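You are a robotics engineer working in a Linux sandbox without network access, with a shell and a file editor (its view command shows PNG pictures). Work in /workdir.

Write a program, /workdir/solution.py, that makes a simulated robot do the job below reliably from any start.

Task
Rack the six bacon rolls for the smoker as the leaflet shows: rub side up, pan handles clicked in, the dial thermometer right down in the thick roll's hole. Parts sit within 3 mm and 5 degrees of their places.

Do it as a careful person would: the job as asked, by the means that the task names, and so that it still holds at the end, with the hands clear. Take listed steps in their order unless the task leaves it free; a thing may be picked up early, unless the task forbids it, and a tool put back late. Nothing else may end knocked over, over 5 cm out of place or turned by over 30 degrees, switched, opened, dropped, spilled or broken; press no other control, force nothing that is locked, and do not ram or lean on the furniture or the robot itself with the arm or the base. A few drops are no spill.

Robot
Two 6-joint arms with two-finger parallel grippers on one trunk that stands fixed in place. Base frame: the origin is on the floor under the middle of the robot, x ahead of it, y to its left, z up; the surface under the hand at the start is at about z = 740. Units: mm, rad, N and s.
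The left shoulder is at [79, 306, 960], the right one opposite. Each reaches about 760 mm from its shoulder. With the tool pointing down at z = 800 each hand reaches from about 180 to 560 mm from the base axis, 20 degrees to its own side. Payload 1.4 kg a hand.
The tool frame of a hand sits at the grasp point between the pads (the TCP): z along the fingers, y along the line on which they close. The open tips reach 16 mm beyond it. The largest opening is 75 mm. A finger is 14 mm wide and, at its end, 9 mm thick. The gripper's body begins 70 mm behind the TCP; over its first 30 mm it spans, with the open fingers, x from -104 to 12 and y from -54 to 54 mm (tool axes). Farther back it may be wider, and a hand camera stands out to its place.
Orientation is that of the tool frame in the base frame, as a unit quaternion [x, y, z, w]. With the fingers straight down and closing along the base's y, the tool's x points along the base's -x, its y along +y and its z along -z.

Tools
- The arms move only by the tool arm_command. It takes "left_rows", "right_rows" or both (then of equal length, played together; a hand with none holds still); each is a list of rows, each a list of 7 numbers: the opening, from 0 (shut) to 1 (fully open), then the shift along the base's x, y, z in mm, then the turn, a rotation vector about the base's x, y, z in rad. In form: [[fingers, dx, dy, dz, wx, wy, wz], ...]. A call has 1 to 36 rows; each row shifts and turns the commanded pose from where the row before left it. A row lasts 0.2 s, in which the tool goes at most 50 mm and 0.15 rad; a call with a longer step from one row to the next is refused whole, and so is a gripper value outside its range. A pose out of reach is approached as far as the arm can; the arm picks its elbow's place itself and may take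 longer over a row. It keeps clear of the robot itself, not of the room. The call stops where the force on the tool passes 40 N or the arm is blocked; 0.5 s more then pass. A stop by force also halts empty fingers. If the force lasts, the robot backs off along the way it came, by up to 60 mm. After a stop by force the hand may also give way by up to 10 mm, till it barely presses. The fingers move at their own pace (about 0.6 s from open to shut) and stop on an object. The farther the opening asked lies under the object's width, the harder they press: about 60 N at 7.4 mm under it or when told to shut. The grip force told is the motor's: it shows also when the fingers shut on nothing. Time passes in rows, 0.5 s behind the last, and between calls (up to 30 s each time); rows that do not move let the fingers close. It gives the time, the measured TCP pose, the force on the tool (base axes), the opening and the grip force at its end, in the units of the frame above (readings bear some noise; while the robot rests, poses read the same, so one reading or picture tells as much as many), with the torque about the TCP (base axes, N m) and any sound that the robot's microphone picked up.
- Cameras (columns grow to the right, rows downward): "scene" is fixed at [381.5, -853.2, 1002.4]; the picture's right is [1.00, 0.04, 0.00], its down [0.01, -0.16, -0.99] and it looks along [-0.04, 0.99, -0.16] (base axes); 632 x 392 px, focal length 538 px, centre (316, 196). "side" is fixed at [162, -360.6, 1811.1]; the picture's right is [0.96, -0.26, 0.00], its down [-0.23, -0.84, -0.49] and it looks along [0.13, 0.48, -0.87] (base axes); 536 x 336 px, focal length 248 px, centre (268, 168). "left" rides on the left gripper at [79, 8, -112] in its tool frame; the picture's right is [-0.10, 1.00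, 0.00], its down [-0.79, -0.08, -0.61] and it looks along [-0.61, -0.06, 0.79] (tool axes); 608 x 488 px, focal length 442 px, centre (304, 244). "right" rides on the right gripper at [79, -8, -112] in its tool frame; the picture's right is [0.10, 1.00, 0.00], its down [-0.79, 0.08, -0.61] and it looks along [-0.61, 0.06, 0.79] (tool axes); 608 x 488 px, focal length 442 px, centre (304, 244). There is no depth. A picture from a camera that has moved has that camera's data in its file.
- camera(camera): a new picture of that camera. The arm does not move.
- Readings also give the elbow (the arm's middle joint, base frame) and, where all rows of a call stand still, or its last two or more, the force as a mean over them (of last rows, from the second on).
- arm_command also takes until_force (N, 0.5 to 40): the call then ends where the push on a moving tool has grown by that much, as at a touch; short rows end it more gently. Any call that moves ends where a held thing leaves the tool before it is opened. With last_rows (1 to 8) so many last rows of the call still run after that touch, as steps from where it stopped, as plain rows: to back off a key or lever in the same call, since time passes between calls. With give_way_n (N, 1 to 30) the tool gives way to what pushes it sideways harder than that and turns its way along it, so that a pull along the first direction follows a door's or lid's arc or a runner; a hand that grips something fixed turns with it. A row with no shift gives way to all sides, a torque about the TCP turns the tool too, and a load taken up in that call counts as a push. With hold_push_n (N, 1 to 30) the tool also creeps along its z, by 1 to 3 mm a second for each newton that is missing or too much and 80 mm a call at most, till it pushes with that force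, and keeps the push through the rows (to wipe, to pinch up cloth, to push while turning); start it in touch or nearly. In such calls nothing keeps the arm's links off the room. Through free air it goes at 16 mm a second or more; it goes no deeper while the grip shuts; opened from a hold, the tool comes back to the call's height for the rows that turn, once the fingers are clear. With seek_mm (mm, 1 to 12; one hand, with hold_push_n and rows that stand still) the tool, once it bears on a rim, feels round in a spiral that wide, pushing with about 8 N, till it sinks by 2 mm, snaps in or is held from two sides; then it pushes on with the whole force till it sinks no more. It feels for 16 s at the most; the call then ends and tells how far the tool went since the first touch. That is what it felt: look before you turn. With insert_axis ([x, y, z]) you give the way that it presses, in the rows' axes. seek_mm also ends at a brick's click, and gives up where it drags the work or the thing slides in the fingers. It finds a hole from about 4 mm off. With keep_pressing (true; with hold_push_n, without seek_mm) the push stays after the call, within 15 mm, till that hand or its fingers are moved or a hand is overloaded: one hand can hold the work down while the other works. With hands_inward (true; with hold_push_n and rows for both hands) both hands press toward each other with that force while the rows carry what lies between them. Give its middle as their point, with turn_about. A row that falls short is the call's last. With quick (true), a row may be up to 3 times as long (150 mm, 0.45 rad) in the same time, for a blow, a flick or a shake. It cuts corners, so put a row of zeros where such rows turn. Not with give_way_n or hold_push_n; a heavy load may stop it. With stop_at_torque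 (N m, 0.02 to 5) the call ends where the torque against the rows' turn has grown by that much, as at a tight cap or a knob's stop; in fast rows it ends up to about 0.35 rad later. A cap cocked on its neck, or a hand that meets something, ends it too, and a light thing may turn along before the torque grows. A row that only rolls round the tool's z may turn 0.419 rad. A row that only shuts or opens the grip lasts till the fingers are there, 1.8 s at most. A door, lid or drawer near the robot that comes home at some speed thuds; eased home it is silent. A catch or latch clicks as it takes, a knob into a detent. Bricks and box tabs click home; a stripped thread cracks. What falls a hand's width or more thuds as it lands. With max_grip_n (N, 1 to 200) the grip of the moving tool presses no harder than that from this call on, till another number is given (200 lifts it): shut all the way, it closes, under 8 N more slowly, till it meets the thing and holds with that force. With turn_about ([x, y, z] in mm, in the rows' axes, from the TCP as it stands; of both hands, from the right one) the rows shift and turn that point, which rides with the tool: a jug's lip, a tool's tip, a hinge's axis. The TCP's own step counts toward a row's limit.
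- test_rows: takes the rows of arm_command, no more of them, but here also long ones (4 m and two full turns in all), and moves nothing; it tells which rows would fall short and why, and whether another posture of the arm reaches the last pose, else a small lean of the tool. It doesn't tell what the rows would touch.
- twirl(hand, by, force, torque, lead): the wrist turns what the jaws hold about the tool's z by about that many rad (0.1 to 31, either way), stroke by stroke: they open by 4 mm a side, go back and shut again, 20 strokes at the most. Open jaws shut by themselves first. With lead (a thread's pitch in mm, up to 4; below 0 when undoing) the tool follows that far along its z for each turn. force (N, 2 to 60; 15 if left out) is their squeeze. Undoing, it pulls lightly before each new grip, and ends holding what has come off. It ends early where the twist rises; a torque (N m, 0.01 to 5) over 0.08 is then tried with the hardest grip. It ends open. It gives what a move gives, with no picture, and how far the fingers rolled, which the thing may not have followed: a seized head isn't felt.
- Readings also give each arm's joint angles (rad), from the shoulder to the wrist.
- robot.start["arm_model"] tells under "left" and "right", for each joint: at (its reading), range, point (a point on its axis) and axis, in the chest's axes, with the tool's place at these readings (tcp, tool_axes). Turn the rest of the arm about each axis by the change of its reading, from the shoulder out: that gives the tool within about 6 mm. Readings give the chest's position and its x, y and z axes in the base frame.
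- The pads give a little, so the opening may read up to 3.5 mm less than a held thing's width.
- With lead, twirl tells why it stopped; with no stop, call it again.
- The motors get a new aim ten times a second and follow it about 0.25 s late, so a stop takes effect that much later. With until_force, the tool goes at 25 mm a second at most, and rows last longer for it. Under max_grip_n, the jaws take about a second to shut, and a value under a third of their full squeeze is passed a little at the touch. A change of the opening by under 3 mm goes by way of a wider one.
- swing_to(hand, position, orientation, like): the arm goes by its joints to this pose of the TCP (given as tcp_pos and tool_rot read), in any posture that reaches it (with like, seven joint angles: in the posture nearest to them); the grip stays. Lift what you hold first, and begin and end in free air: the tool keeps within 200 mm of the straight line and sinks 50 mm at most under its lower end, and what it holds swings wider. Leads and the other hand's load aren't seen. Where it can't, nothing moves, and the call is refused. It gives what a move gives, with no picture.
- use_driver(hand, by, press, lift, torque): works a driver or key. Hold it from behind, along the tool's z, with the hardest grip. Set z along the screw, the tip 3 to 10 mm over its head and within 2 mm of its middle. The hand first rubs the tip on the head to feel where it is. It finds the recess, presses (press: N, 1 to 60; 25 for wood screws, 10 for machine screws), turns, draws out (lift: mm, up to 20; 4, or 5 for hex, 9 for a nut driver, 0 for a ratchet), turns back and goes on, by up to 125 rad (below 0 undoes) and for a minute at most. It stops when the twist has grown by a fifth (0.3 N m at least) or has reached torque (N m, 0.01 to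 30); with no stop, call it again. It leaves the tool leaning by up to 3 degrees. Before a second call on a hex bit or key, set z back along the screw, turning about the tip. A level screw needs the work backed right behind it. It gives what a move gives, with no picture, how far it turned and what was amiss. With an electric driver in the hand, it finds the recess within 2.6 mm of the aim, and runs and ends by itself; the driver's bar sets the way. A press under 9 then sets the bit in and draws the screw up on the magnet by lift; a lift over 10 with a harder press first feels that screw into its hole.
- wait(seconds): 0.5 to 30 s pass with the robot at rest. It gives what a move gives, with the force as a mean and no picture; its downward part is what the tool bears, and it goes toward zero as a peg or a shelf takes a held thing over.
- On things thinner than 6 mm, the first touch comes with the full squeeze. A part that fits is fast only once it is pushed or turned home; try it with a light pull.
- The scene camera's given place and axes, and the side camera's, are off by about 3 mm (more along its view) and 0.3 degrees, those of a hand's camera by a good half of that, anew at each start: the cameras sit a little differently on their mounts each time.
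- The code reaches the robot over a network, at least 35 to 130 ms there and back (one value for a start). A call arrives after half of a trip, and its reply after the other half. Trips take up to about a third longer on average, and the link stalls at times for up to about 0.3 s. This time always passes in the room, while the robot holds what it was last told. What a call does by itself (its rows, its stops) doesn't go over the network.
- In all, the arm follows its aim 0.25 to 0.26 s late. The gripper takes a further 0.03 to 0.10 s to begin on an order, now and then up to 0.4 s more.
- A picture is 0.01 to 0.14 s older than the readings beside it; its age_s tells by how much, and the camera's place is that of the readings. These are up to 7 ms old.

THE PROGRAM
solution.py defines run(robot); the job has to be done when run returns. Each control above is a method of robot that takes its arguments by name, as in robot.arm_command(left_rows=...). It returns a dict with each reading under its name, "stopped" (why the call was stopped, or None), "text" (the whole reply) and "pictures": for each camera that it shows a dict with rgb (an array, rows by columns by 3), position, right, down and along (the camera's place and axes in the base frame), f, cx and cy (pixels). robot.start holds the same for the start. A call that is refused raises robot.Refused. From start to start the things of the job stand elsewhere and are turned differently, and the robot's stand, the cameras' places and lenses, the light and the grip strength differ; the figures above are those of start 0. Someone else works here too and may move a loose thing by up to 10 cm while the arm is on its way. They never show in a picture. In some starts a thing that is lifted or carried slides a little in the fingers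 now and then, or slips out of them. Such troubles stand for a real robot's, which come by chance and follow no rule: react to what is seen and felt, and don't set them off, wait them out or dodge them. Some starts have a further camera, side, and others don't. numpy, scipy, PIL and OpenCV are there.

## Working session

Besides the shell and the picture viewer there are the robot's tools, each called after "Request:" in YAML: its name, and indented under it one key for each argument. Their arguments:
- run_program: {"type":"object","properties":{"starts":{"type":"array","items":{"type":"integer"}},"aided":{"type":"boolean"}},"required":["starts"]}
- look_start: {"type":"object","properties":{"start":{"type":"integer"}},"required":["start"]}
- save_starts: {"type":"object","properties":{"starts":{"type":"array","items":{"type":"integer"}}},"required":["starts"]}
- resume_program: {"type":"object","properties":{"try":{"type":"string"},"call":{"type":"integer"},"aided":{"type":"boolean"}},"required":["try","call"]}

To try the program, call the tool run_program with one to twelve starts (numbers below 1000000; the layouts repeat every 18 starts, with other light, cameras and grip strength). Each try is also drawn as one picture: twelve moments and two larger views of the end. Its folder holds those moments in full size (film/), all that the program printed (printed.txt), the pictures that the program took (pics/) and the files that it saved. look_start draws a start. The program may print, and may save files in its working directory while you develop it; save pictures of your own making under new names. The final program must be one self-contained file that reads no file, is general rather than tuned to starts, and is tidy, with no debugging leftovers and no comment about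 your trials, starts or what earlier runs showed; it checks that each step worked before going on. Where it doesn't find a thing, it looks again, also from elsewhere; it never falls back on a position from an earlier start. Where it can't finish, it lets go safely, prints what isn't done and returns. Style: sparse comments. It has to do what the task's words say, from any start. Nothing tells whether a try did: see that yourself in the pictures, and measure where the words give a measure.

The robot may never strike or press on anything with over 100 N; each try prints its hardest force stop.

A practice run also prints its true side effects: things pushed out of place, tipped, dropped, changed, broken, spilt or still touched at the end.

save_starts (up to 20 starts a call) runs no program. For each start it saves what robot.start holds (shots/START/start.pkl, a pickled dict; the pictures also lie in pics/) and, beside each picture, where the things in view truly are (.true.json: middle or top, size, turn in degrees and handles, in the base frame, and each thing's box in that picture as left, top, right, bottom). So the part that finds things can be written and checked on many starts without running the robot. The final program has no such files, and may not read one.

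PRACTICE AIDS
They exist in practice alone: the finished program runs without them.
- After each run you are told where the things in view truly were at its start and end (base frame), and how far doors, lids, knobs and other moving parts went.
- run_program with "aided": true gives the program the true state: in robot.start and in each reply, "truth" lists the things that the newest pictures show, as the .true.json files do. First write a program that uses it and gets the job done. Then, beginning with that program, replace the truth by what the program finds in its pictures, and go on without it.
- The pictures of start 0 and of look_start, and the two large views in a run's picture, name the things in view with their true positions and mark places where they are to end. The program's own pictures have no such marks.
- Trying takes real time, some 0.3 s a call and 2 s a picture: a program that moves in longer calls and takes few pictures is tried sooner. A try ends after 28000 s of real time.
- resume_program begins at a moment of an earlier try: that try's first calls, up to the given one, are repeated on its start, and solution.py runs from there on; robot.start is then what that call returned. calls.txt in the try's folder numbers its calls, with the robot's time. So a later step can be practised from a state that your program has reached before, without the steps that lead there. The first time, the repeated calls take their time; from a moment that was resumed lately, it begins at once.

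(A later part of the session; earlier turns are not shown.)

View /workdir/tmp/scene0.png

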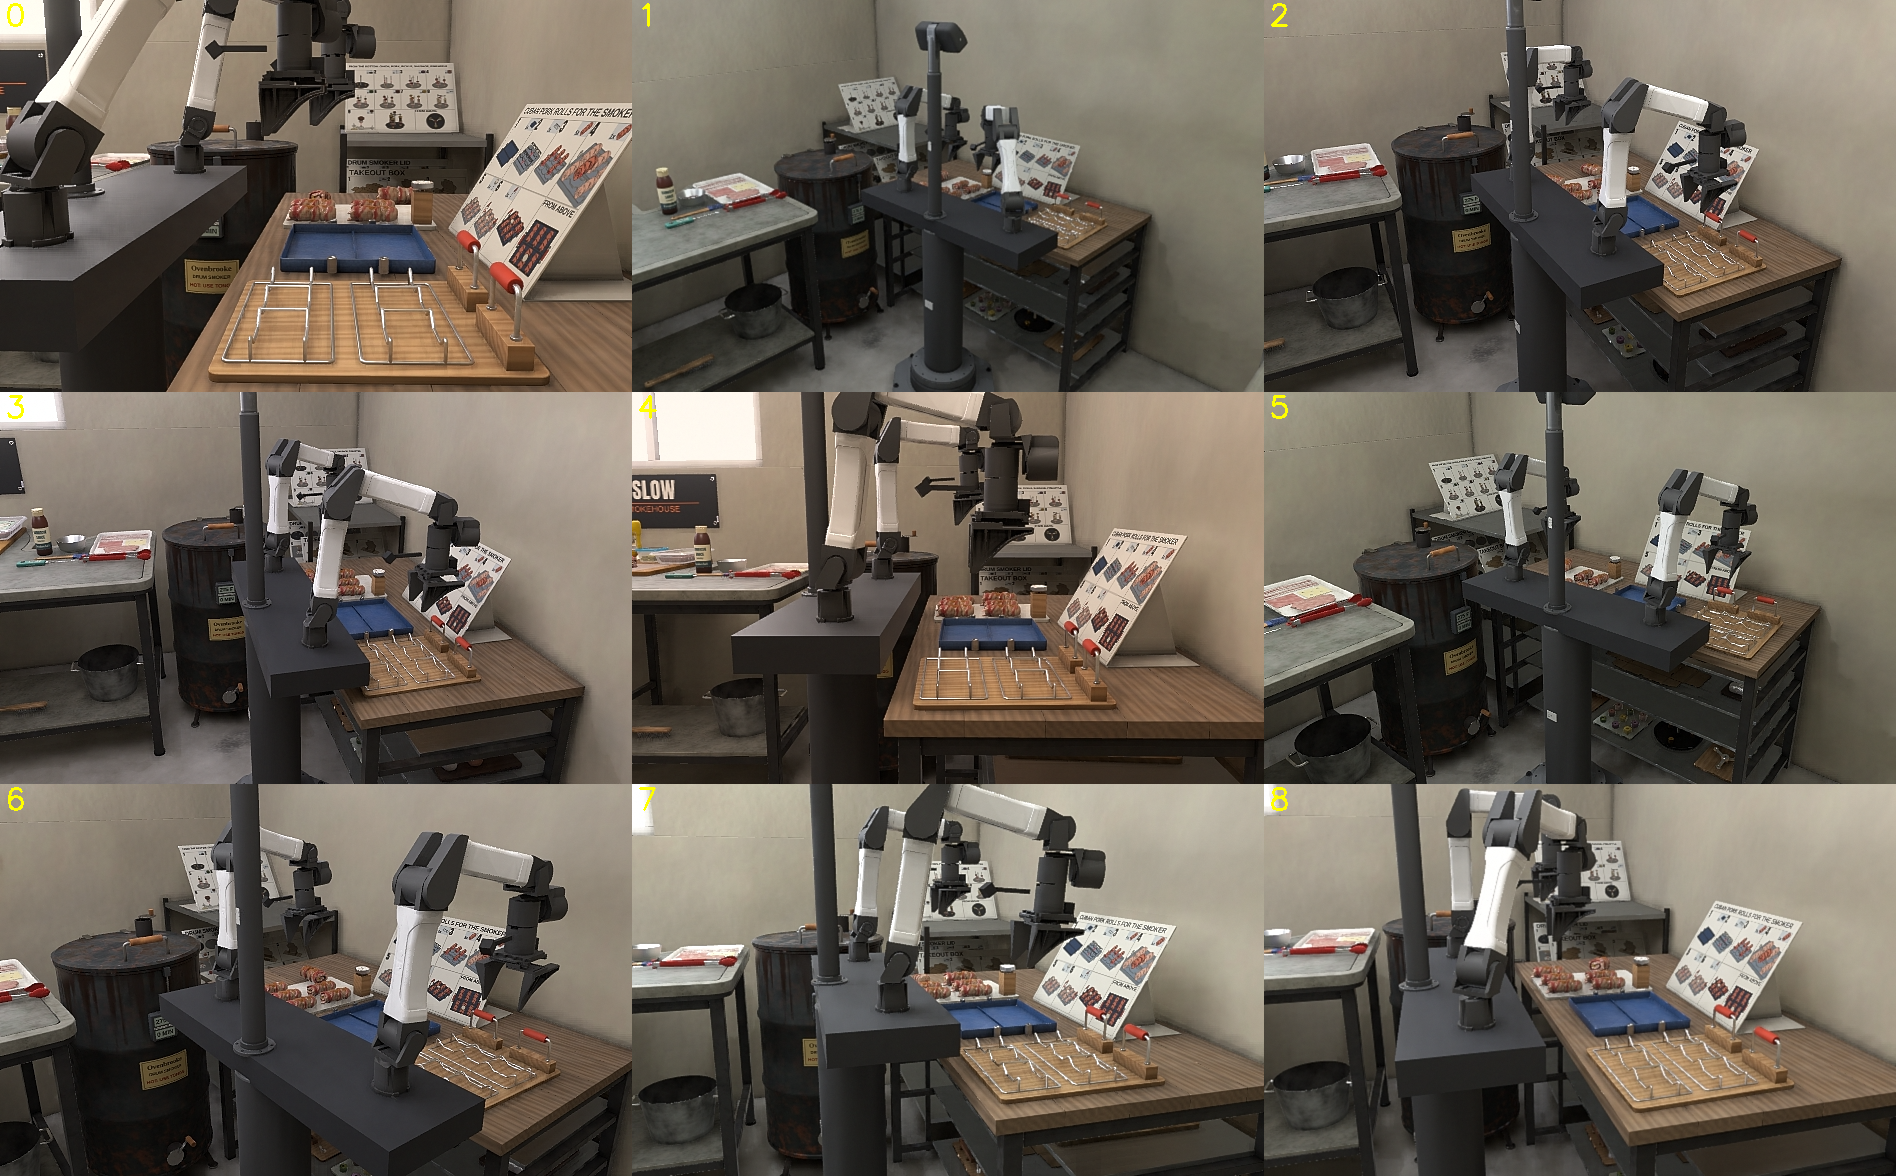

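Request:
look_start:
  start: 4

```text
time: 0.0
left_tcp_pos: [283.4, 392.0, 1027.9]
left_tool_rot: [-0.003, 1.0, 0.001, -0.004]
left_ft_force: [-0.3, -0.6, -0.4]
left_moment: [0.02, -0.01, 0.02]
left_gripper_width: 75.1
left_gripper_force: 0.1
left_joint angles: [-0.33, 0.061, 0.0, 1.574, 1.513, 1.574, -0.323]
left_elbow: [96.5, 310.1, 1222.2]
right_tcp_pos: [314.6, -352.8, 970.5]
right_tool_rot: [0.001, 1.0, -0.003, -0.002]
right_ft_force: [0.9, -0.4, 0.4]
right_moment: [-0.01, 0.0, 0.0]
right_gripper_width: 74.9
right_gripper_force: 0.1
right_joint angles: [-0.171, 0.12, 0.0, 1.735, 1.288, 1.58, -0.168]
right_elbow: [109.9, -308.3, 1222.9]
chest position: [0.1, -0.0, 960.0]
chest axes: [[1.0, 0.0, 0.0], [0.0, 1.0, 0.0], [0.0, 0.0, 1.0]]
pictures: runs/002_start4/pics/000_scene.png, runs/002_start4/pics/000_right.png, runs/002_start4/pics/000_left.png, runs/002_start4/pics/000_side.png
```

View /workdir/runs/002_start4/pics/000_right.png

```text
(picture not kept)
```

```bash
cd /workdir; cat > tmp/c.py <<'E'
import cv2,numpy as np
for cam in ['left','right']:
  for g in range(2):
    ims=[]
    for s in range(g*9,g*9+9):
        im=cv2.imread(f'shots/{s}/pics/000_{cam}.png')
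        cv2.putText(im,str(s),(5,25),0,1,(0,255,255),2)
        ims.append(im)
    cv2.imwrite(f'tmp/{cam}{g}.png',np.vstack([np.hstack(ims[i*3:i*3+3]) for i in range(3)]))
E
python3 tmp/c.py
```

```text
(no output)
```

View /workdir/tmp/left1.png

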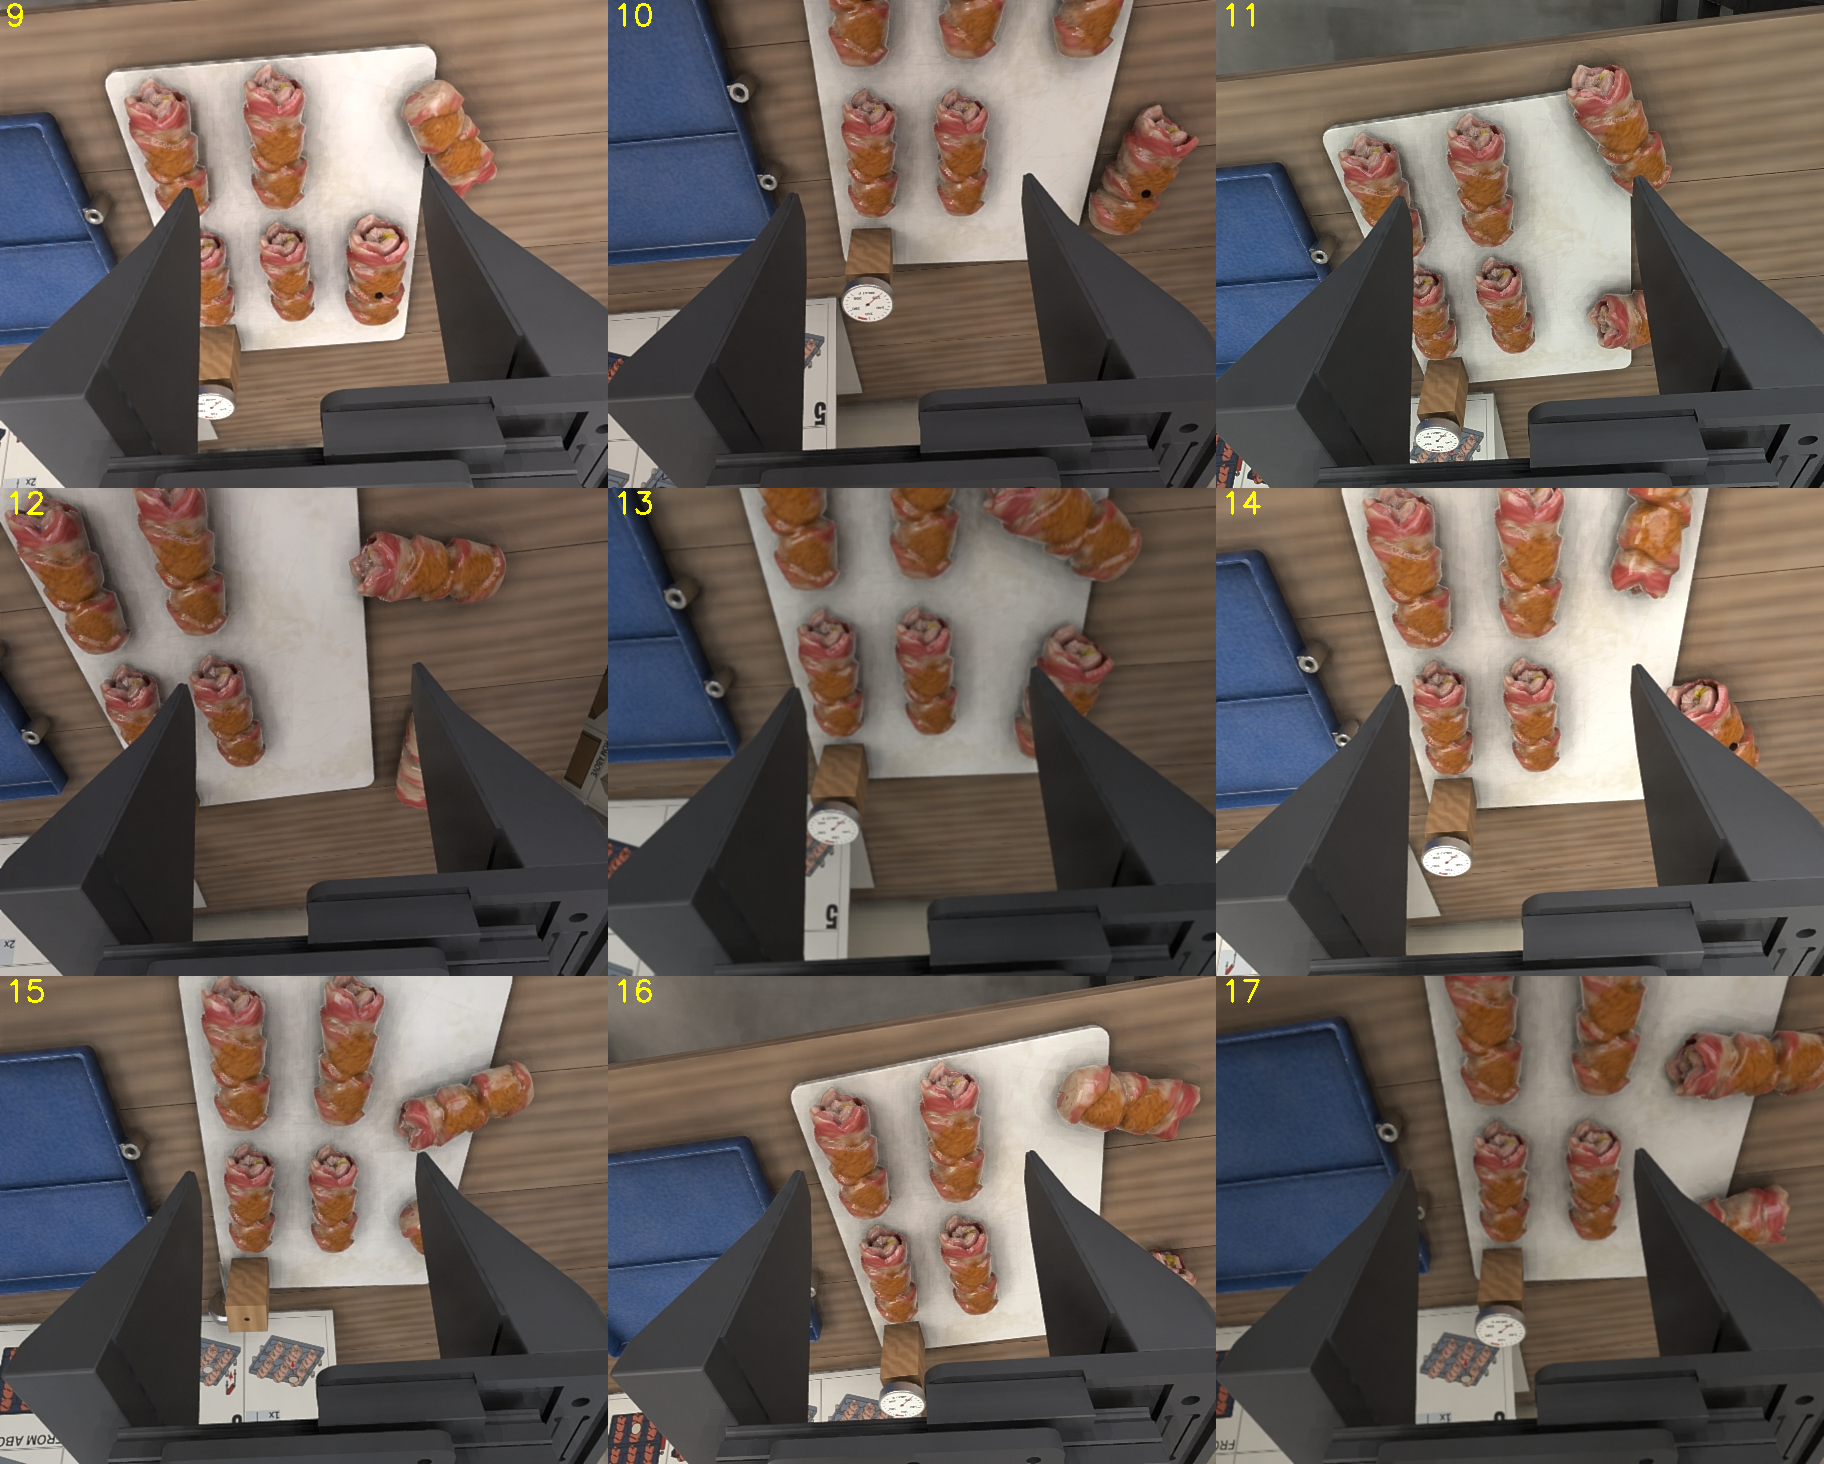

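```bash
cd /workdir; cat > tmp/d.py <<'E'
import pickle,numpy as np
d=pickle.load(open('shots/0/start.pkl','rb'))
def hit(p,u,v,z):
    r=p['along']+p['right']*(u-p['cx'])/p['f']+p['down']*(v-p['cy'])/p['f']
    return p['position']+r*(z-p['position'][2])/r[2]
print(hit(d['pictures']['scene'],450,232,740),hit(d['pictures']['scene'],525,300,740))
print(hit(d['pictures']['side'],318,150,740),hit(d['pictures']['side'],360,218,740))
print(hit(d['pictures']['right'],165,356,740),hit(d['pictures']['right'],405,366,740))
E
python3 tmp/d.py
cat > solution.py <<'E'
import numpy as np
from scipy.spatial.transform import Rotation as Rot
from PIL import Image
DOWN=Rot.from_quat([0,1,0,0])
def run(robot):
    st={'r':robot.start}
    def go(hand,pos,rot,g=1.0):
        r=st['r']
        p=np.array(r[hand+'_tcp_pos']);R=Rot.from_quat(r[hand+'_tool_rot'])
        dp=np.array(pos)-p; dw=(rot*R.inv()).as_rotvec()
        n=int(max(1,np.ceil(np.linalg.norm(dp)/35),np.ceil(np.linalg.norm(dw)/0.12)))
        rows=[[g,*(dp/n),*(dw/n)]]*n
        r=robot.arm_command(**{hand+'_rows':[[float(x) for x in row] for row in rows]})
        st['r']=r
        print(r['text']); print(list(r.keys()), list(r['pictures']))
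        return r
    def shot(hand):
        r=robot.camera(camera=hand); print(r['text']); print(list(r.keys()))
    go('right',[450,-60,960],Rot.from_euler('y',-0.2)*DOWN)
    shot('right')
    go('right',[480,40,960],Rot.from_euler('y',-0.5)*DOWN)
    shot('right')
    go('right',[520,120,950],Rot.from_euler('y',-0.5)*DOWN)
    shot('right')
    go('right',[520,-40,950],Rot.from_euler('y',-0.5)*DOWN)
    shot('right')
    go('right',[520,-40,860],Rot.from_euler('y',-0.6)*DOWN)
    shot('right')
    go('right',[520,100,860],Rot.from_euler('y',-0.6)*DOWN)
    shot('right')
E
```

```text
[620.02111725 268.47719071 740.        ] [ 639.81636868 -136.38509463  740.        ]
[600.20144995 260.86827107 740.        ] [ 650.32607972 -129.78126711  740.        ]
[648.7028705  -93.09375369 740.        ] [638.47513418 205.37693024 740.        ]
```

Request:
run_program:
  starts: [0]
  aided: true

```text
start 0: the program ran to its end; ended at 9 s after 12 calls; force stops 0; side effects: none; picture: runs/003_start0/film.png
truly, at the start (base frame, mm): blue drip pan middle [415.0, 92.0, 755.0], turned -90.0 degrees; wire cradle rack middle [322.0, -240.0, 763.0], turned -89.0 degrees; wire cradle rack middle [460.0, -237.0, 763.0], turned -89.0 degrees; slim bacon roll middle [339.0, 527.0, 766.0], turned -10.0 degrees; slim bacon roll middle [328.0, 392.0, 768.0], turned -93.0 degrees; slim bacon roll middle [331.0, 310.0, 768.0], turned -89.0 degrees; slim bacon roll middle [465.0, 310.0, 768.0], turned -92.0 degrees; slim bacon roll middle [467.0, 389.0, 768.0], turned -87.0 degrees; thick bacon roll middle [541.0, 547.0, 767.0], turned -78.0 degrees; dial meat thermometer middle [565.0, 302.0, 798.0], turned -90.0 degrees; red pan handle middle [555.0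, -160.0, 795.0], turned 1.0 degrees; red pan handle middle [558.0, -310.0, 795.0], turned 1.0 degrees; white meat board middle [430.0, 392.0, 780.0], turned -90.0 degrees; rack board middle [420.0, -238.0, 758.0], turned -89.0 degrees
truly, at the end (base frame, mm): blue drip pan middle [415.0, 92.0, 755.0], turned -90.0 degrees; wire cradle rack middle [322.0, -240.0, 763.0], turned -89.0 degrees; wire cradle rack middle [460.0, -237.0, 763.0], turned -89.0 degrees; slim bacon roll middle [339.0, 527.0, 766.0], turned -10.0 degrees; slim bacon roll middle [328.0, 392.0, 768.0], turned -93.0 degrees; slim bacon roll middle [331.0, 310.0, 768.0], turned -89.0 degrees; slim bacon roll middle [465.0, 310.0, 768.0], turned -92.0 degrees; slim bacon roll middle [467.0, 389.0, 768.0], turned -87.0 degrees; thick bacon roll middle [541.0, 547.0, 767.0], turned -78.0 degrees; dial meat thermometer middle [565.0, 302.0, 798.0], turned -90.0 degrees; red pan handle middle [555.0, -160.0, 795.0], turned 1.0 degrees; red pan handle middle [558.0, -310.0, 795.0], turned 1.0 degrees; leaflet middle [722.0, 64.0, 873.0], turned -88.0 degrees; white meat board middle [430.0, 392.0, 780.0], turned -90.0 degrees; rack board middle [420.0, -238.0, 758.0], turned -89.0 degrees
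309, 0.201, 0.0, 1.635, 1.306, 1.571, -0.309]
left_elbow: [127.7, 321.9, 1218.3]
right_tcp_pos: [519.5, -40.0, 861.4]
right_tool_rot: [0.001, 0.955, 0.002, 0.296]
right_ft_force: [2.5, 0.7, -0.2]
right_moment: [-0.02, 0.02, 0.04]
right_gripper_width: 74.9
right_gripper_force: 0.1
right_joint angles: [0.572, 0.74, 0.0, 1.342, 0.538, 1.878, 0.492]
right_elbow: [226.4, -193.0, 1154.4]
right joints allow a turn about the tool's z of: [1.571, -2.618]
chest position: [-0.1, 0.0, 960.0]
chest axes: [[1.0, 0.0, 0.0], [0.0, 1.0, 0.0], [0.0, 0.0, 1.0]]
['stopped', 'text', 'time', 'left_tcp_pos', 'left_tool_rot', 'left_ft_force', 'left_moment', 'left_gripper_width', 'left_gripper_force', 'left_joint angles', 'left_elbow', 'right_tcp_pos', 'right_tool_rot', 'right_ft_force', 'right_moment', 'right_gripper_width', 'right_gripper_force', 'right_joint angles', 'right_elbow', "right joints allow a turn about the tool's z of", 'chest position', 'chest axes', 'truth', 'pictures'] []
taken
['stopped', 'text', 'taken', 'truth', 'pictures']
time: 8.5
left_tcp_pos: [325.7, 398.7, 972.3]
left_tool_rot: [0.0, 1.0, 0.001, 0.001]
left_ft_force: [-0.1, 0.2, 0.4]
left_moment: [0.01, 0.01, 0.0]
left_gripper_width: 75.0
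left_gripper_force: 0.1
left_joint angles: [-0.309, 0.201, 0.0, 1.635, 1.306, 1.571, -0.309]
left_elbow: [127.7, 321.9, 1218.3]
right_tcp_pos: [520.1, 80.8, 861.8]
right_tool_rot: [-0.001, 0.954, 0.002, 0.298]
right_ft_force: [-0.1, -0.8, 0.0]
right_moment: [0.0, -0.02, 0.02]
right_gripper_width: 74.9
right_gripper_force: 0.1
right_joint angles: [0.757, 1.279, 0.0, 0.316, 1.075, 1.969, 0.66]
right_elbow: [256.6, -110.6, 1036.4]
right hand out of reach, approached as far as the arm can: row 5 (row 5: the arm can't take that pose from this posture; short by 20.0 mm and 0.0 rad)
right joints allow a turn about the tool's z of: [0.0, 0.0]
chest position: [-0.1, 0.0, 960.0]
chest axes: [[1.0, 0.0, 0.0], [0.0, 1.0, 0.0], [0.0, 0.0, 1.0]]
['stopped', 'text', 'time', 'left_tcp_pos', 'left_tool_rot', 'left_ft_force', 'left_moment', 'left_gripper_width', 'left_gripper_force', 'left_joint angles', 'left_elbow', 'right_tcp_pos', 'right_tool_rot', 'right_ft_force', 'right_moment', 'right_gripper_width', 'right_gripper_force', 'right_joint angles', 'right_elbow', 'right hand out of reach, approached as far as the arm can', "right joints allow a turn about the tool's z of", 'chest position', 'chest axes', 'truth', 'pictures'] []
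taken
['stopped', 'text', 'taken', 'truth', 'pictures']
```

```bash
cd /workdir; ls -R runs/003_start0; cat runs/003_start0/calls.txt; grep -v "^left\|^chest" runs/003_start0/printed.txt | cut -c1-200 | head -70; cat > tmp/mont.py <<'E'
import sys,cv2,numpy as np
# mont.py out cols scale rot files...
out,cols,sc,rot=sys.argv[1],int(sys.argv[2]),float(sys.argv[3]),int(sys.argv[4])
ims=[]
for f in sys.argv[5:]:
    im=cv2.imread(f)
    if rot: im=im[::-1,::-1].copy()
    im=cv2.resize(im,None,fx=sc,fy=sc,interpolation=cv2.INTER_CUBIC if sc>1 else cv2.INTER_AREA)
    if ims: im=cv2.resize(im,ims[0].shape[1::-1])
    cv2.putText(im,'/'.join(f.split('/')[-3::2])[:-4],(5,15),0,.5,(0,255,255),1); ims.append(im)
while len(ims)%cols: ims.append(np.zeros_like(ims[0]))
cv2.imwrite(out,np.vstack([np.hstack(ims[i:i+cols]) for i in range(0,len(ims),cols)]))
E
python3 tmp/mont.py tmp/m.png 3 1 1 $(ls runs/003_start0/pics/*right.png | grep -v 000_)
```

```text
runs/003_start0:
calls.txt
film
film.png
pics
printed.txt
solution.py

runs/003_start0/film:
00_0s.png
01_0s.png
02_0s.png
03_5s.png
04_5s.png
05_5s.png
06_5s.png
07_5s.png
08_5s.png
09_9s.png
10_9s.png
11_9s.png

runs/003_start0/pics:
000_left.json
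000_left.png
000_right.json
000_right.png
000_scene.json
000_scene.png
000_side.json
000_side.png
002_right.json
002_right.png
004_right.json
004_right.png
006_right.json
006_right.png
009_right.json
009_right.png
011_right.json
011_right.png
013_right.json
013_right.png
1 1.8 s arm_command
2 1.9 s camera
3 3.1 s arm_command
4 3.2 s camera
5 4.0 s arm_command
6 4.1 s camera
7 5.3 s arm_command
8 5.4 s camera
9 6.7 s arm_command
10 6.8 s camera
11 8.5 s arm_command
12 8.6 s camera
time: 1.8
right_tcp_pos: [451.1, -60.9, 960.4]
right_tool_rot: [0.003, 0.995, 0.001, 0.099]
right_ft_force: [2.1, 2.6, 0.5]
right_moment: [-0.01, 0.0, -0.01]
right_gripper_width: 74.9
right_gripper_force: 0.1
right_joint angles: [0.538, 0.805, 0.0, 0.759, 1.407, 1.672, 0.534]
right_elbow: [240.2, -191.6, 1143.2]
right joints allow a turn about the tool's z of: [1.571, -2.618]
['stopped', 'text', 'time', 'left_tcp_pos', 'left_tool_rot', 'left_ft_force', 'left_moment', 'left_gripper_width', 'left_gripper_force', 'left_joint angles', 'left_elbow', 'right_tcp_pos', 'right_tool
taken
['stopped', 'text', 'taken', 'truth', 'pictures']
time: 3.1
right_tcp_pos: [478.2, 39.8, 958.8]
right_tool_rot: [-0.002, 0.969, 0.001, 0.248]
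right_ft_force: [-1.5, -1.4, -0.4]
right_moment: [0.03, -0.01, 0.02]
right_gripper_width: 74.9
right_gripper_force: 0.1
right_joint angles: [0.733, 1.042, 0.0, 0.358, 1.354, 1.897, 0.665]
right_elbow: [244.6, -132.8, 1092.5]
right joints allow a turn about the tool's z of: [1.396, 0.0]
['stopped', 'text', 'time', 'left_tcp_pos', 'left_tool_rot', 'left_ft_force', 'left_moment', 'left_gripper_width', 'left_gripper_force', 'left_joint angles', 'left_elbow', 'right_tcp_pos', 'right_tool
taken
['stopped', 'text', 'taken', 'truth', 'pictures']
time: 4.0
right_tcp_pos: [477.5, 39.9, 958.2]
right_tool_rot: [-0.003, 0.969, 0.001, 0.248]
right_ft_force: [-0.6, -0.5, -0.7]
right_moment: [0.02, 0.02, 0.0]
right_gripper_width: 74.9
right_gripper_force: 0.0
right_joint angles: [0.735, 1.044, 0.0, 0.356, 1.354, 1.895, 0.665]
right_elbow: [244.6, -132.8, 1092.5]
right hand out of reach, approached as far as the arm can: row 1 (row 1: the arm can't take that pose from this posture; short by 31.0 mm and 0.0 rad)
right joints allow a turn about the tool's z of: [1.396, 0.0]
['stopped', 'text', 'time', 'left_tcp_pos', 'left_tool_rot', 'left_ft_force', 'left_moment', 'left_gripper_width', 'left_gripper_force', 'left_joint angles', 'left_elbow', 'right_tcp_pos', 'right_tool
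taken
['stopped', 'text', 'taken', 'truth', 'pictures']
time: 5.3
right_tcp_pos: [520.8, -40.3, 948.6]
right_tool_rot: [0.0, 0.969, -0.004, 0.247]
right_ft_force: [2.8, 2.7, 0.6]
right_moment: [0.0, -0.01, -0.03]
right_gripper_width: 74.9
right_gripper_force: 0.0
right_joint angles: [0.557, 0.833, 0.0, 0.798, 1.08, 1.834, 0.499]
right_elbow: [244.1, -187.5, 1136.8]
right joints allow a turn about the tool's z of: [1.571, -2.618]
['stopped', 'text', 'time', 'left_tcp_pos', 'left_tool_rot', 'left_ft_force', 'left_moment', 'left_gripper_width', 'left_gripper_force', 'left_joint angles', 'left_elbow', 'right_tcp_pos', 'right_tool
taken
['stopped', 'text', 'taken', 'truth', 'pictures']
time: 6.7
right_tcp_pos: [519.5, -40.0, 861.4]
right_tool_rot: [0.001, 0.955, 0.002, 0.296]
right_ft_force: [2.5, 0.7, -0.2]
right_moment: [-0.02, 0.02, 0.04]
right_gripper_width: 74.9
right_gripper_force: 0.1
right_joint angles: [0.572, 0.74, 0.0, 1.342, 0.538, 1.878, 0.492]
right_elbow: [226.4, -193.0, 1154.4]
right joints allow a turn about the tool's z of: [1.571, -2.618]
['stopped', 'text', 'time', 'left_tcp_pos', 'left_tool_rot', 'left_ft_force', 'left_moment', 'left_gripper_width', 'left_gripper_force', 'left_joint angles', 'left_elbow', 'right_tcp_pos', 'right_tool
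taken
['stopped', 'text', 'taken', 'truth', 'pictures']
time: 8.5
right_tcp_pos: [520.1, 80.8, 861.8]
right_tool_rot: [-0.001, 0.954, 0.002, 0.298]
right_ft_force: [-0.1, -0.8, 0.0]
```

View /workdir/tmp/m.png

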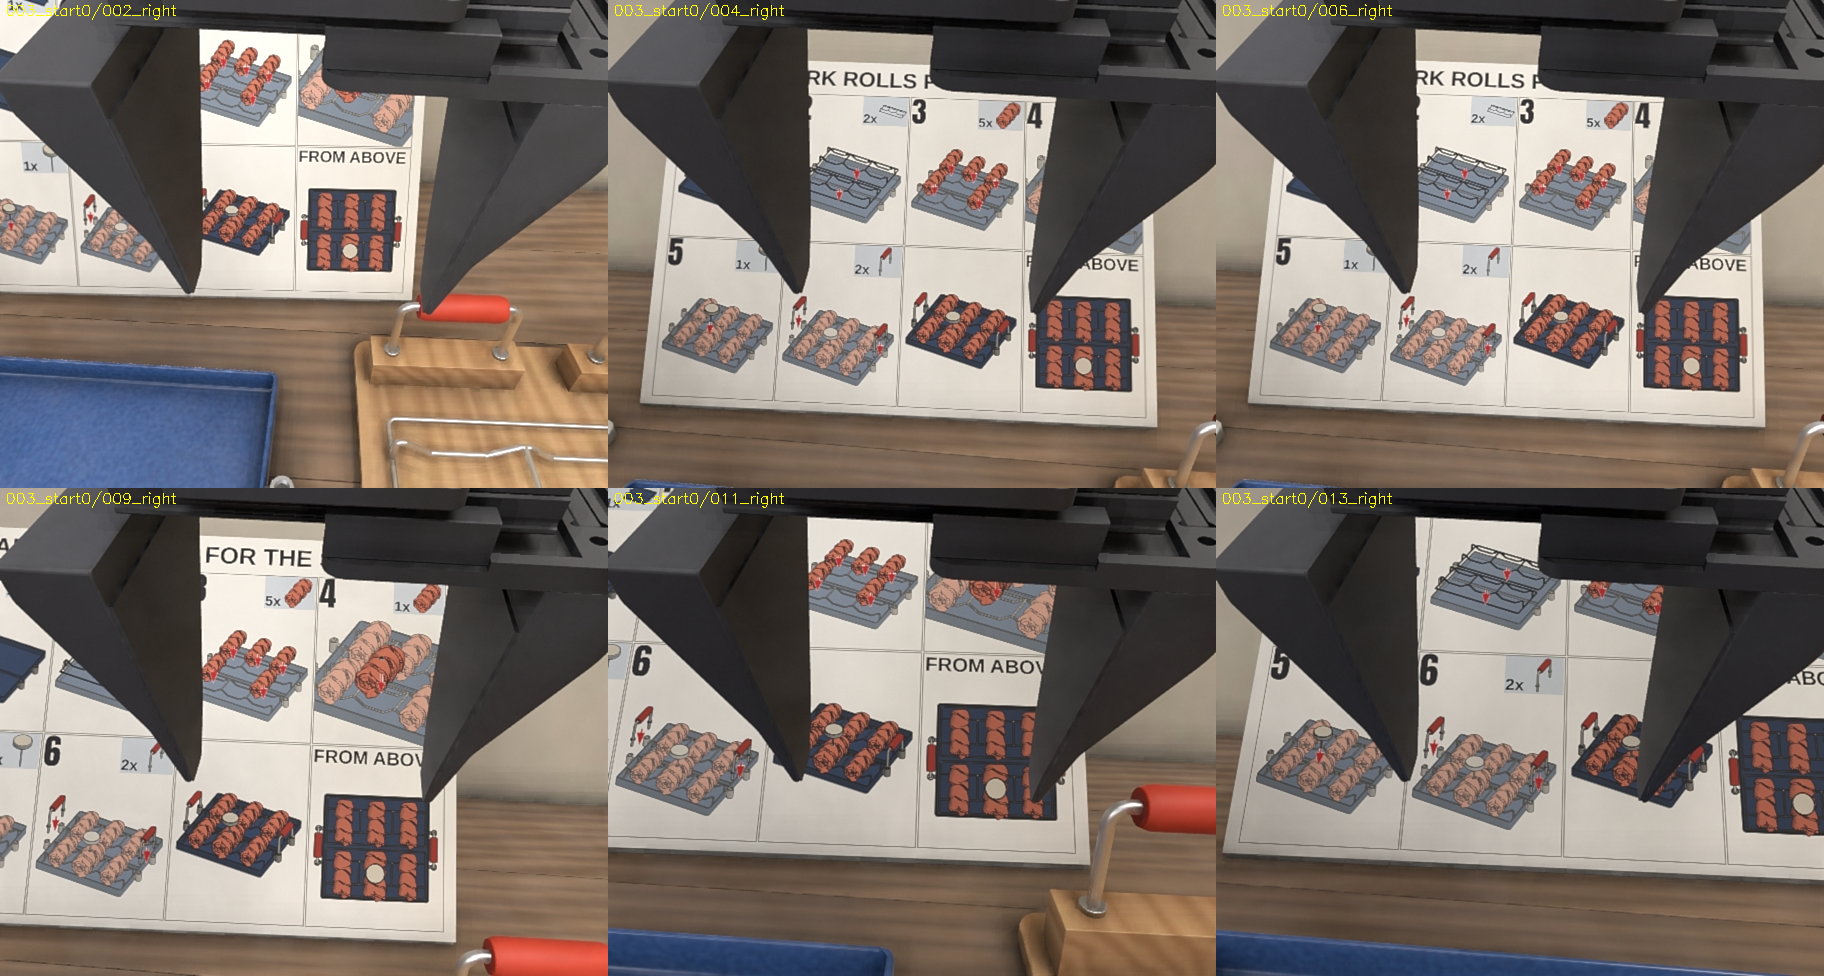

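View /workdir/runs/003_start0/film.png

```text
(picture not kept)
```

```bash
cd /workdir; cat > tmp/crop.py <<'E'
import sys,cv2,numpy as np
# crop.py out rot size (file x0 y0 x1 y1)...
out,rot,size=sys.argv[1],int(sys.argv[2]),int(sys.argv[3]); a=sys.argv[4:]; ims=[]
for i in range(0,len(a),5):
    im=cv2.imread(a[i])
    if rot: im=im[::-1,::-1].copy()
    x0,y0,x1,y1=map(int,a[i+1:i+5]); c=im[y0:y1,x0:x1]
    s=size/c.shape[0]
    ims.append(cv2.resize(c,(int(c.shape[1]*s),size),interpolation=cv2.INTER_CUBIC))
cv2.imwrite(out,np.hstack(ims))
E
P=runs/003_start0/pics; python3 tmp/crop.py tmp/m.png 1 520 $P/009_right.png 310 295 450 425 $P/009_right.png 305 90 450 250 $P/013_right.png 205 30 365 160
```

```text
(no output)
```

View /workdir/tmp/m.png

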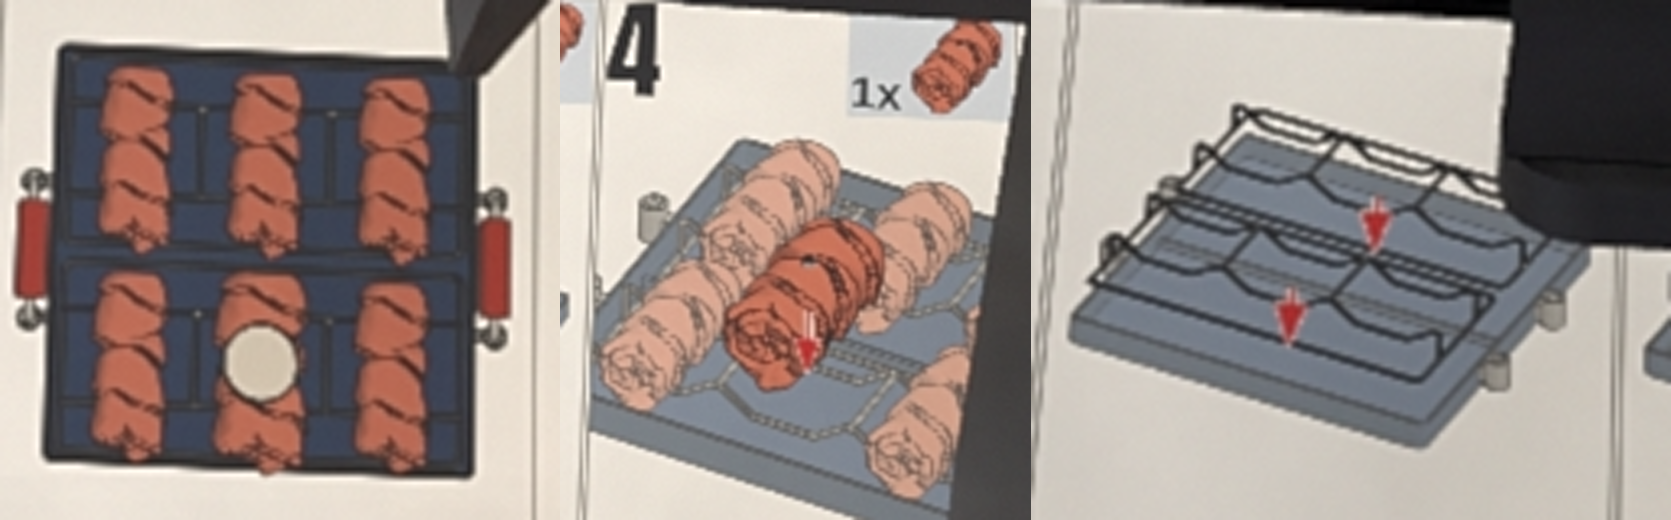

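```bash
cd /workdir; mkdir -p dev; python3 -c "import torch" ; python3 -c "import numba"; python3 -c "import matplotlib; print('mpl')"; python3 -c "import sklearn"; which gcc g++; python3 --version
cat > dev/kin0.py <<'E'
import numpy as np, math
from scipy.spatial.transform import Rotation as Rot
def rx(a): c,s=math.cos(a),math.sin(a); return np.array([[1,0,0],[0,c,-s],[0,s,c]])
def ry(a): c,s=math.cos(a),math.sin(a); return np.array([[c,0,s],[0,1,0],[-s,0,c]])
def rz(a): c,s=math.cos(a),math.sin(a); return np.array([[c,-s,0],[s,c,0],[0,0,1]])
def T(R=None,p=(0,0,0)):
    M=np.eye(4)
    if R is not None: M[:3,:3]=R
    M[:3,3]=p; return M
def inv(M): return T(M[:3,:3].T,-M[:3,:3].T@M[:3,3])
SIDE={'left':1,'right':-1}
def conv(hand,q):
    s=-SIDE[hand]; return np.array([s*q[0],q[1],q[3],q[4],s*(q[5]-np.pi/2),s*q[6]])
def fk(hand,q,P=(20,264,245,60,73.9,166.4,43.8)):
    M=T(rz(q[0]),(60,300*SIDE[hand],960))@T(ry(q[1]),(P[0],0,0))@T(ry(q[2]),(0,0,P[1]))@T(ry(q[3]),(-P[3],0,P[2]))
    return M@T(rx(q[4]),(0,0,P[4]))@T(rz(q[5]))@T(None,(P[6],0,P[5]))
E
cat > tmp/e.py <<'E'
import sys; sys.path.insert(0,'dev')
from kin0 import *
import pickle
np.set_printoptions(precision=3,suppress=True,linewidth=150)
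for s in [0,2,4,7,15]:
    d=pickle.load(open(f'shots/{s}/start.pkl','rb'))
    for h in SIDE:
        M=fk(h,conv(h,d[h+'_joint angles']))
        print(h,M[:3,3]-d[h+'_tcp_pos'],(Rot.from_matrix(M[:3,:3])*Rot.from_quat(d[h+'_tool_rot']).inv()).as_rotvec())
        p=d['pictures'][h]; C=T(np.c_[p['right'],p['down'],p['along']],p['position']); print((inv(M)@C)[:3].ravel())
M=fk('right',conv('right',[0.757, 1.279, 0.0, 0.316, 1.075, 1.969, 0.66])); print(M[:3,3],Rot.from_matrix(M[:3,:3]).as_quat(),'520.1, 80.8, 861.8 [-0.001, 0.954, 0.002, 0.298]')
E
python3 tmp/e.py
```

```text
Python 3.13.15
left [-0.025 -0.234 -0.209] [ 0.     0.002 -0.002]
[  -0.096   -0.787   -0.609   79.042    0.995   -0.076   -0.059    8.184    0.      -0.612    0.791 -111.973]
right [0.778 0.302 0.216] [ 0.002 -0.002 -0.001]
[   0.098   -0.789   -0.607   79.144    0.995    0.079    0.058   -7.447    0.002   -0.61     0.793 -113.006]
left [ 0.248 -0.13  -0.213] [ 0.     0.001 -0.001]
[  -0.096   -0.788   -0.609   79.413    0.995   -0.076   -0.059    8.156   -0.      -0.611    0.791 -111.821]
right [ 0.153 -0.439 -0.061] [-0.001  0.002 -0.   ]
[   0.1     -0.787   -0.609   79.718    0.995    0.078    0.061   -6.963   -0.001   -0.612    0.791 -113.263]
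left [ 0.264 -0.13  -0.217] [-0.001 -0.001  0.001]
[  -0.098   -0.787   -0.609   78.906    0.995   -0.077   -0.06     8.089    0.      -0.612    0.791 -111.852]
right [ 0.178 -0.183  0.334] [-0.003 -0.001 -0.001]
[   0.098   -0.788   -0.607   78.893    0.995    0.077    0.061   -6.854   -0.001   -0.611    0.792 -113.18 ]
left [ 0.359  0.133 -0.031] [ 0.    -0.     0.001]
[  -0.097   -0.787   -0.609   78.742    0.995   -0.076   -0.061    7.783    0.001   -0.612    0.791 -111.942]
right [ 0.242 -0.379  0.413] [-0.    -0.001  0.   ]
[   0.098   -0.787   -0.608   78.515    0.995    0.077    0.061   -7.611   -0.001   -0.612    0.791 -112.872]
left [ 0.047  0.052 -0.16 ] [0.    0.001 0.001]
[  -0.098   -0.786   -0.61    78.633    0.995   -0.077   -0.06     8.226    0.      -0.613    0.79  -111.791]
right [-0.236 -0.357  0.379] [-0.002 -0.    -0.002]
[   0.1     -0.787   -0.609   78.295    0.995    0.078    0.062   -7.345   -0.001   -0.613    0.79  -112.613]
[520.822  80.652 862.53 ] [-0.     0.954  0.003  0.299] 520.1, 80.8, 861.8 [-0.001, 0.954, 0.002, 0.298]Traceback (most recent call last):
  File "<string>", line 1, in <module>
    import torch
ModuleNotFoundError: No module named 'torch'
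Traceback (most recent call last):
  File "<string>", line 1, in <module>
    import numba
ModuleNotFoundError: No module named 'numba'
Traceback (most recent call last):
  File "<string>", line 1, in <module>
    import matplotlib; print('mpl')
    ^^^^^^^^^^^^^^^^^
ModuleNotFoundError: No module named 'matplotlib'
Traceback (most recent call last):
  File "<string>", line 1, in <module>
    import sklearn
ModuleNotFoundError: No module named 'sklearn'
which: no gcc in (/usr/local/sbin:/usr/local/bin:/usr/sbin:/usr/bin:/sbin:/bin)
which: no g++ in (/usr/local/sbin:/usr/local/bin:/usr/sbin:/usr/bin:/sbin:/bin)
```

Request:
save_starts:
  starts: [18,30,33,34,51,1005]

```text
shots/18: start.pkl, pics/000_scene.true.json, pics/000_right.true.json, pics/000_left.true.json, pics/000_side.true.json
shots/30: start.pkl, pics/000_scene.true.json, pics/000_right.true.json, pics/000_left.true.json, pics/000_side.true.json
shots/33: start.pkl, pics/000_scene.true.json, pics/000_right.true.json, pics/000_left.true.json, pics/000_side.true.json
shots/34: start.pkl, pics/000_scene.true.json, pics/000_right.true.json, pics/000_left.true.json, pics/000_side.true.json
shots/51: start.pkl, pics/000_scene.true.json, pics/000_right.true.json, pics/000_left.true.json, pics/000_side.true.json
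shots/1005: start.pkl, pics/000_scene.true.json, pics/000_right.true.json, pics/000_left.true.json, pics/000_side.true.json
```

```bash
cd /workdir; cat > tmp/a2.py <<'E'
import json,glob,pickle
for s in [0,18,12,30,15,33,51,1005,16,34]:
    d=pickle.load(open(f'shots/{s}/start.pkl','rb'))
    print('==',s,list(d['pictures']),d['left_tcp_pos'],d['pictures']['scene']['position'],d['pictures']['left']['f'],d['pictures']['right']['f'])
    th={}
    for f in glob.glob(f'shots/{s}/pics/*.true.json'):
        for t in json.load(open(f))['things']:
            th[(t['name'],tuple(t['centre']))]=t
    print('; '.join(f"{t['name'][:5]} {t['centre']} {t['yaw']} {t['tilt']}" for k,t in sorted(th.items()) if 'thick' in k[0] or 'dial' in k[0] or 'pan' in k[0][-3:] or (t['tilt']>0)))
E
python3 tmp/a2.py; python3 tmp/mont.py tmp/m.png 3 1 1 shots/{0,18,30,33,51,1005}/pics/000_left.png
```

```text
== 0 ['scene', 'right', 'left', 'side'] [325.8, 398.5, 972.3] [ 381.5 -853.2 1002.4] 442.2 442.2
blue  [415.0, 92.0, 755.0] -90.0 0; dial  [565.0, 302.0, 798.0] -90.0 0; slim  [339.0, 527.0, 766.0] -10.0 11; thick [541.0, 547.0, 767.0] -78.0 39
== 18 ['scene', 'right', 'left', 'side'] [261.1, 297.0, 972.1] [ 300.2 -852.1 1055.3] 442.2 442.2
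blue  [415.0, 92.0, 755.0] -90.0 0; dial  [565.0, 302.0, 798.0] -90.0 0; slim  [339.0, 527.0, 766.0] -10.0 11; thick [541.0, 547.0, 767.0] -78.0 39
== 12 ['scene', 'right', 'left', 'side'] [306.0, 385.5, 972.3] [ 152.8 -942.1 1044.4] 442.2 442.2
blue  [415.0, -8.0, 755.0] -90.0 0; dial  [561.0, 232.0, 798.0] -88.0 0; slim  [347.0, 488.0, 760.0] -12.0 3; thick [527.0, 493.0, 767.0] 83.0 77
== 30 ['scene', 'right', 'left', 'side'] [321.2, 325.5, 1017.1] [  -32.8 -1231.9  1258.9] 442.2 442.2
blue  [415.0, -8.0, 755.0] -90.0 0; dial  [561.0, 232.0, 798.0] -88.0 0; slim  [347.0, 488.0, 760.0] -12.0 3; thick [527.0, 493.0, 767.0] 83.0 77
== 15 ['scene', 'right', 'left', 'side'] [281.3, 276.9, 995.3] [-1084.5 -1694.8  1673.7] 442.2 442.2
blue  [415.0, -8.0, 755.0] -90.0 0; dial  [552.0, 178.0, 765.0] 86.0 94; thick [502.0, 415.0, 773.0] 132.0 0
== 33 ['scene', 'right', 'left', 'side'] [268.2, 290.9, 956.2] [  71.5 -962.6  963.2] 442.2 442.2
blue  [415.0, -8.0, 755.0] -90.0 0; dial  [552.0, 178.0, 765.0] 86.0 94; thick [502.0, 415.0, 773.0] 132.0 0
== 51 ['scene', 'right', 'left', 'side'] [278.1, 281.7, 956.1] [-712.3 -915.2 1385.6] 442.2 442.2
blue  [415.0, -8.0, 755.0] -90.0 0; dial  [552.0, 178.0, 765.0] 86.0 94; thick [502.0, 415.0, 773.0] 132.0 0
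== 1005 ['scene', 'right', 'left', 'side'] [301.7, 289.4, 956.3] [  487.1 -1244.   1205.1] 442.2 442.2
blue  [415.0, -8.0, 755.0] -90.0 0; dial  [552.0, 178.0, 765.0] 86.0 94; thick [502.0, 415.0, 773.0] 132.0 0
== 16 ['scene', 'right', 'left', 'side'] [330.8, 378.0, 972.4] [ 118.8 -876.7 1000.7] 442.2 442.2
blue  [515.0, 92.0, 755.0] -90.0 0; dial  [654.0, 314.0, 798.0] -87.0 0; slim  [397.0, 522.0, 767.0] 160.0 12; thick [619.0, 575.0, 767.0] -103.0 77
== 34 ['scene', 'right', 'left', 'side'] [166.5, 535.6, 973.1] [ 151.  -868.6 1059.7] 442.2 442.2Traceback (most recent call last):
  File "/workdir/tmp/a2.py", line 9, in <module>
    print('; '.join(f"{t['name'][:5]} {t['centre']} {t['yaw']} {t['tilt']}" for k,t in sorted(th.items()) if 'thick' in k[0] or 'dial' in k[0] or 'pan' in k[0][-3:] or (t['tilt']>0)))
          ~~~~~~~~~^^^^^^^^^^^^^^^^^^^^^^^^^^^^^^^^^^^^^^^^^^^^^^^^^^^^^^^^^^^^^^^^^^^^^^^^^^^^^^^^^^^^^^^^^^^^^^^^^^^^^^^^^^^^^^^^^^^^^^^^^^^^^^^^^^^^^^^^^^^^^^^^^^^^^^^^^^^^^^^^^^^
  File "/workdir/tmp/a2.py", line 9, in <genexpr>
    print('; '.join(f"{t['name'][:5]} {t['centre']} {t['yaw']} {t['tilt']}" for k,t in sorted(th.items()) if 'thick' in k[0] or 'dial' in k[0] or 'pan' in k[0][-3:] or (t['tilt']>0)))
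                                                                                                                                                                         ~^^^^^^^^
KeyError: 'tilt'
```

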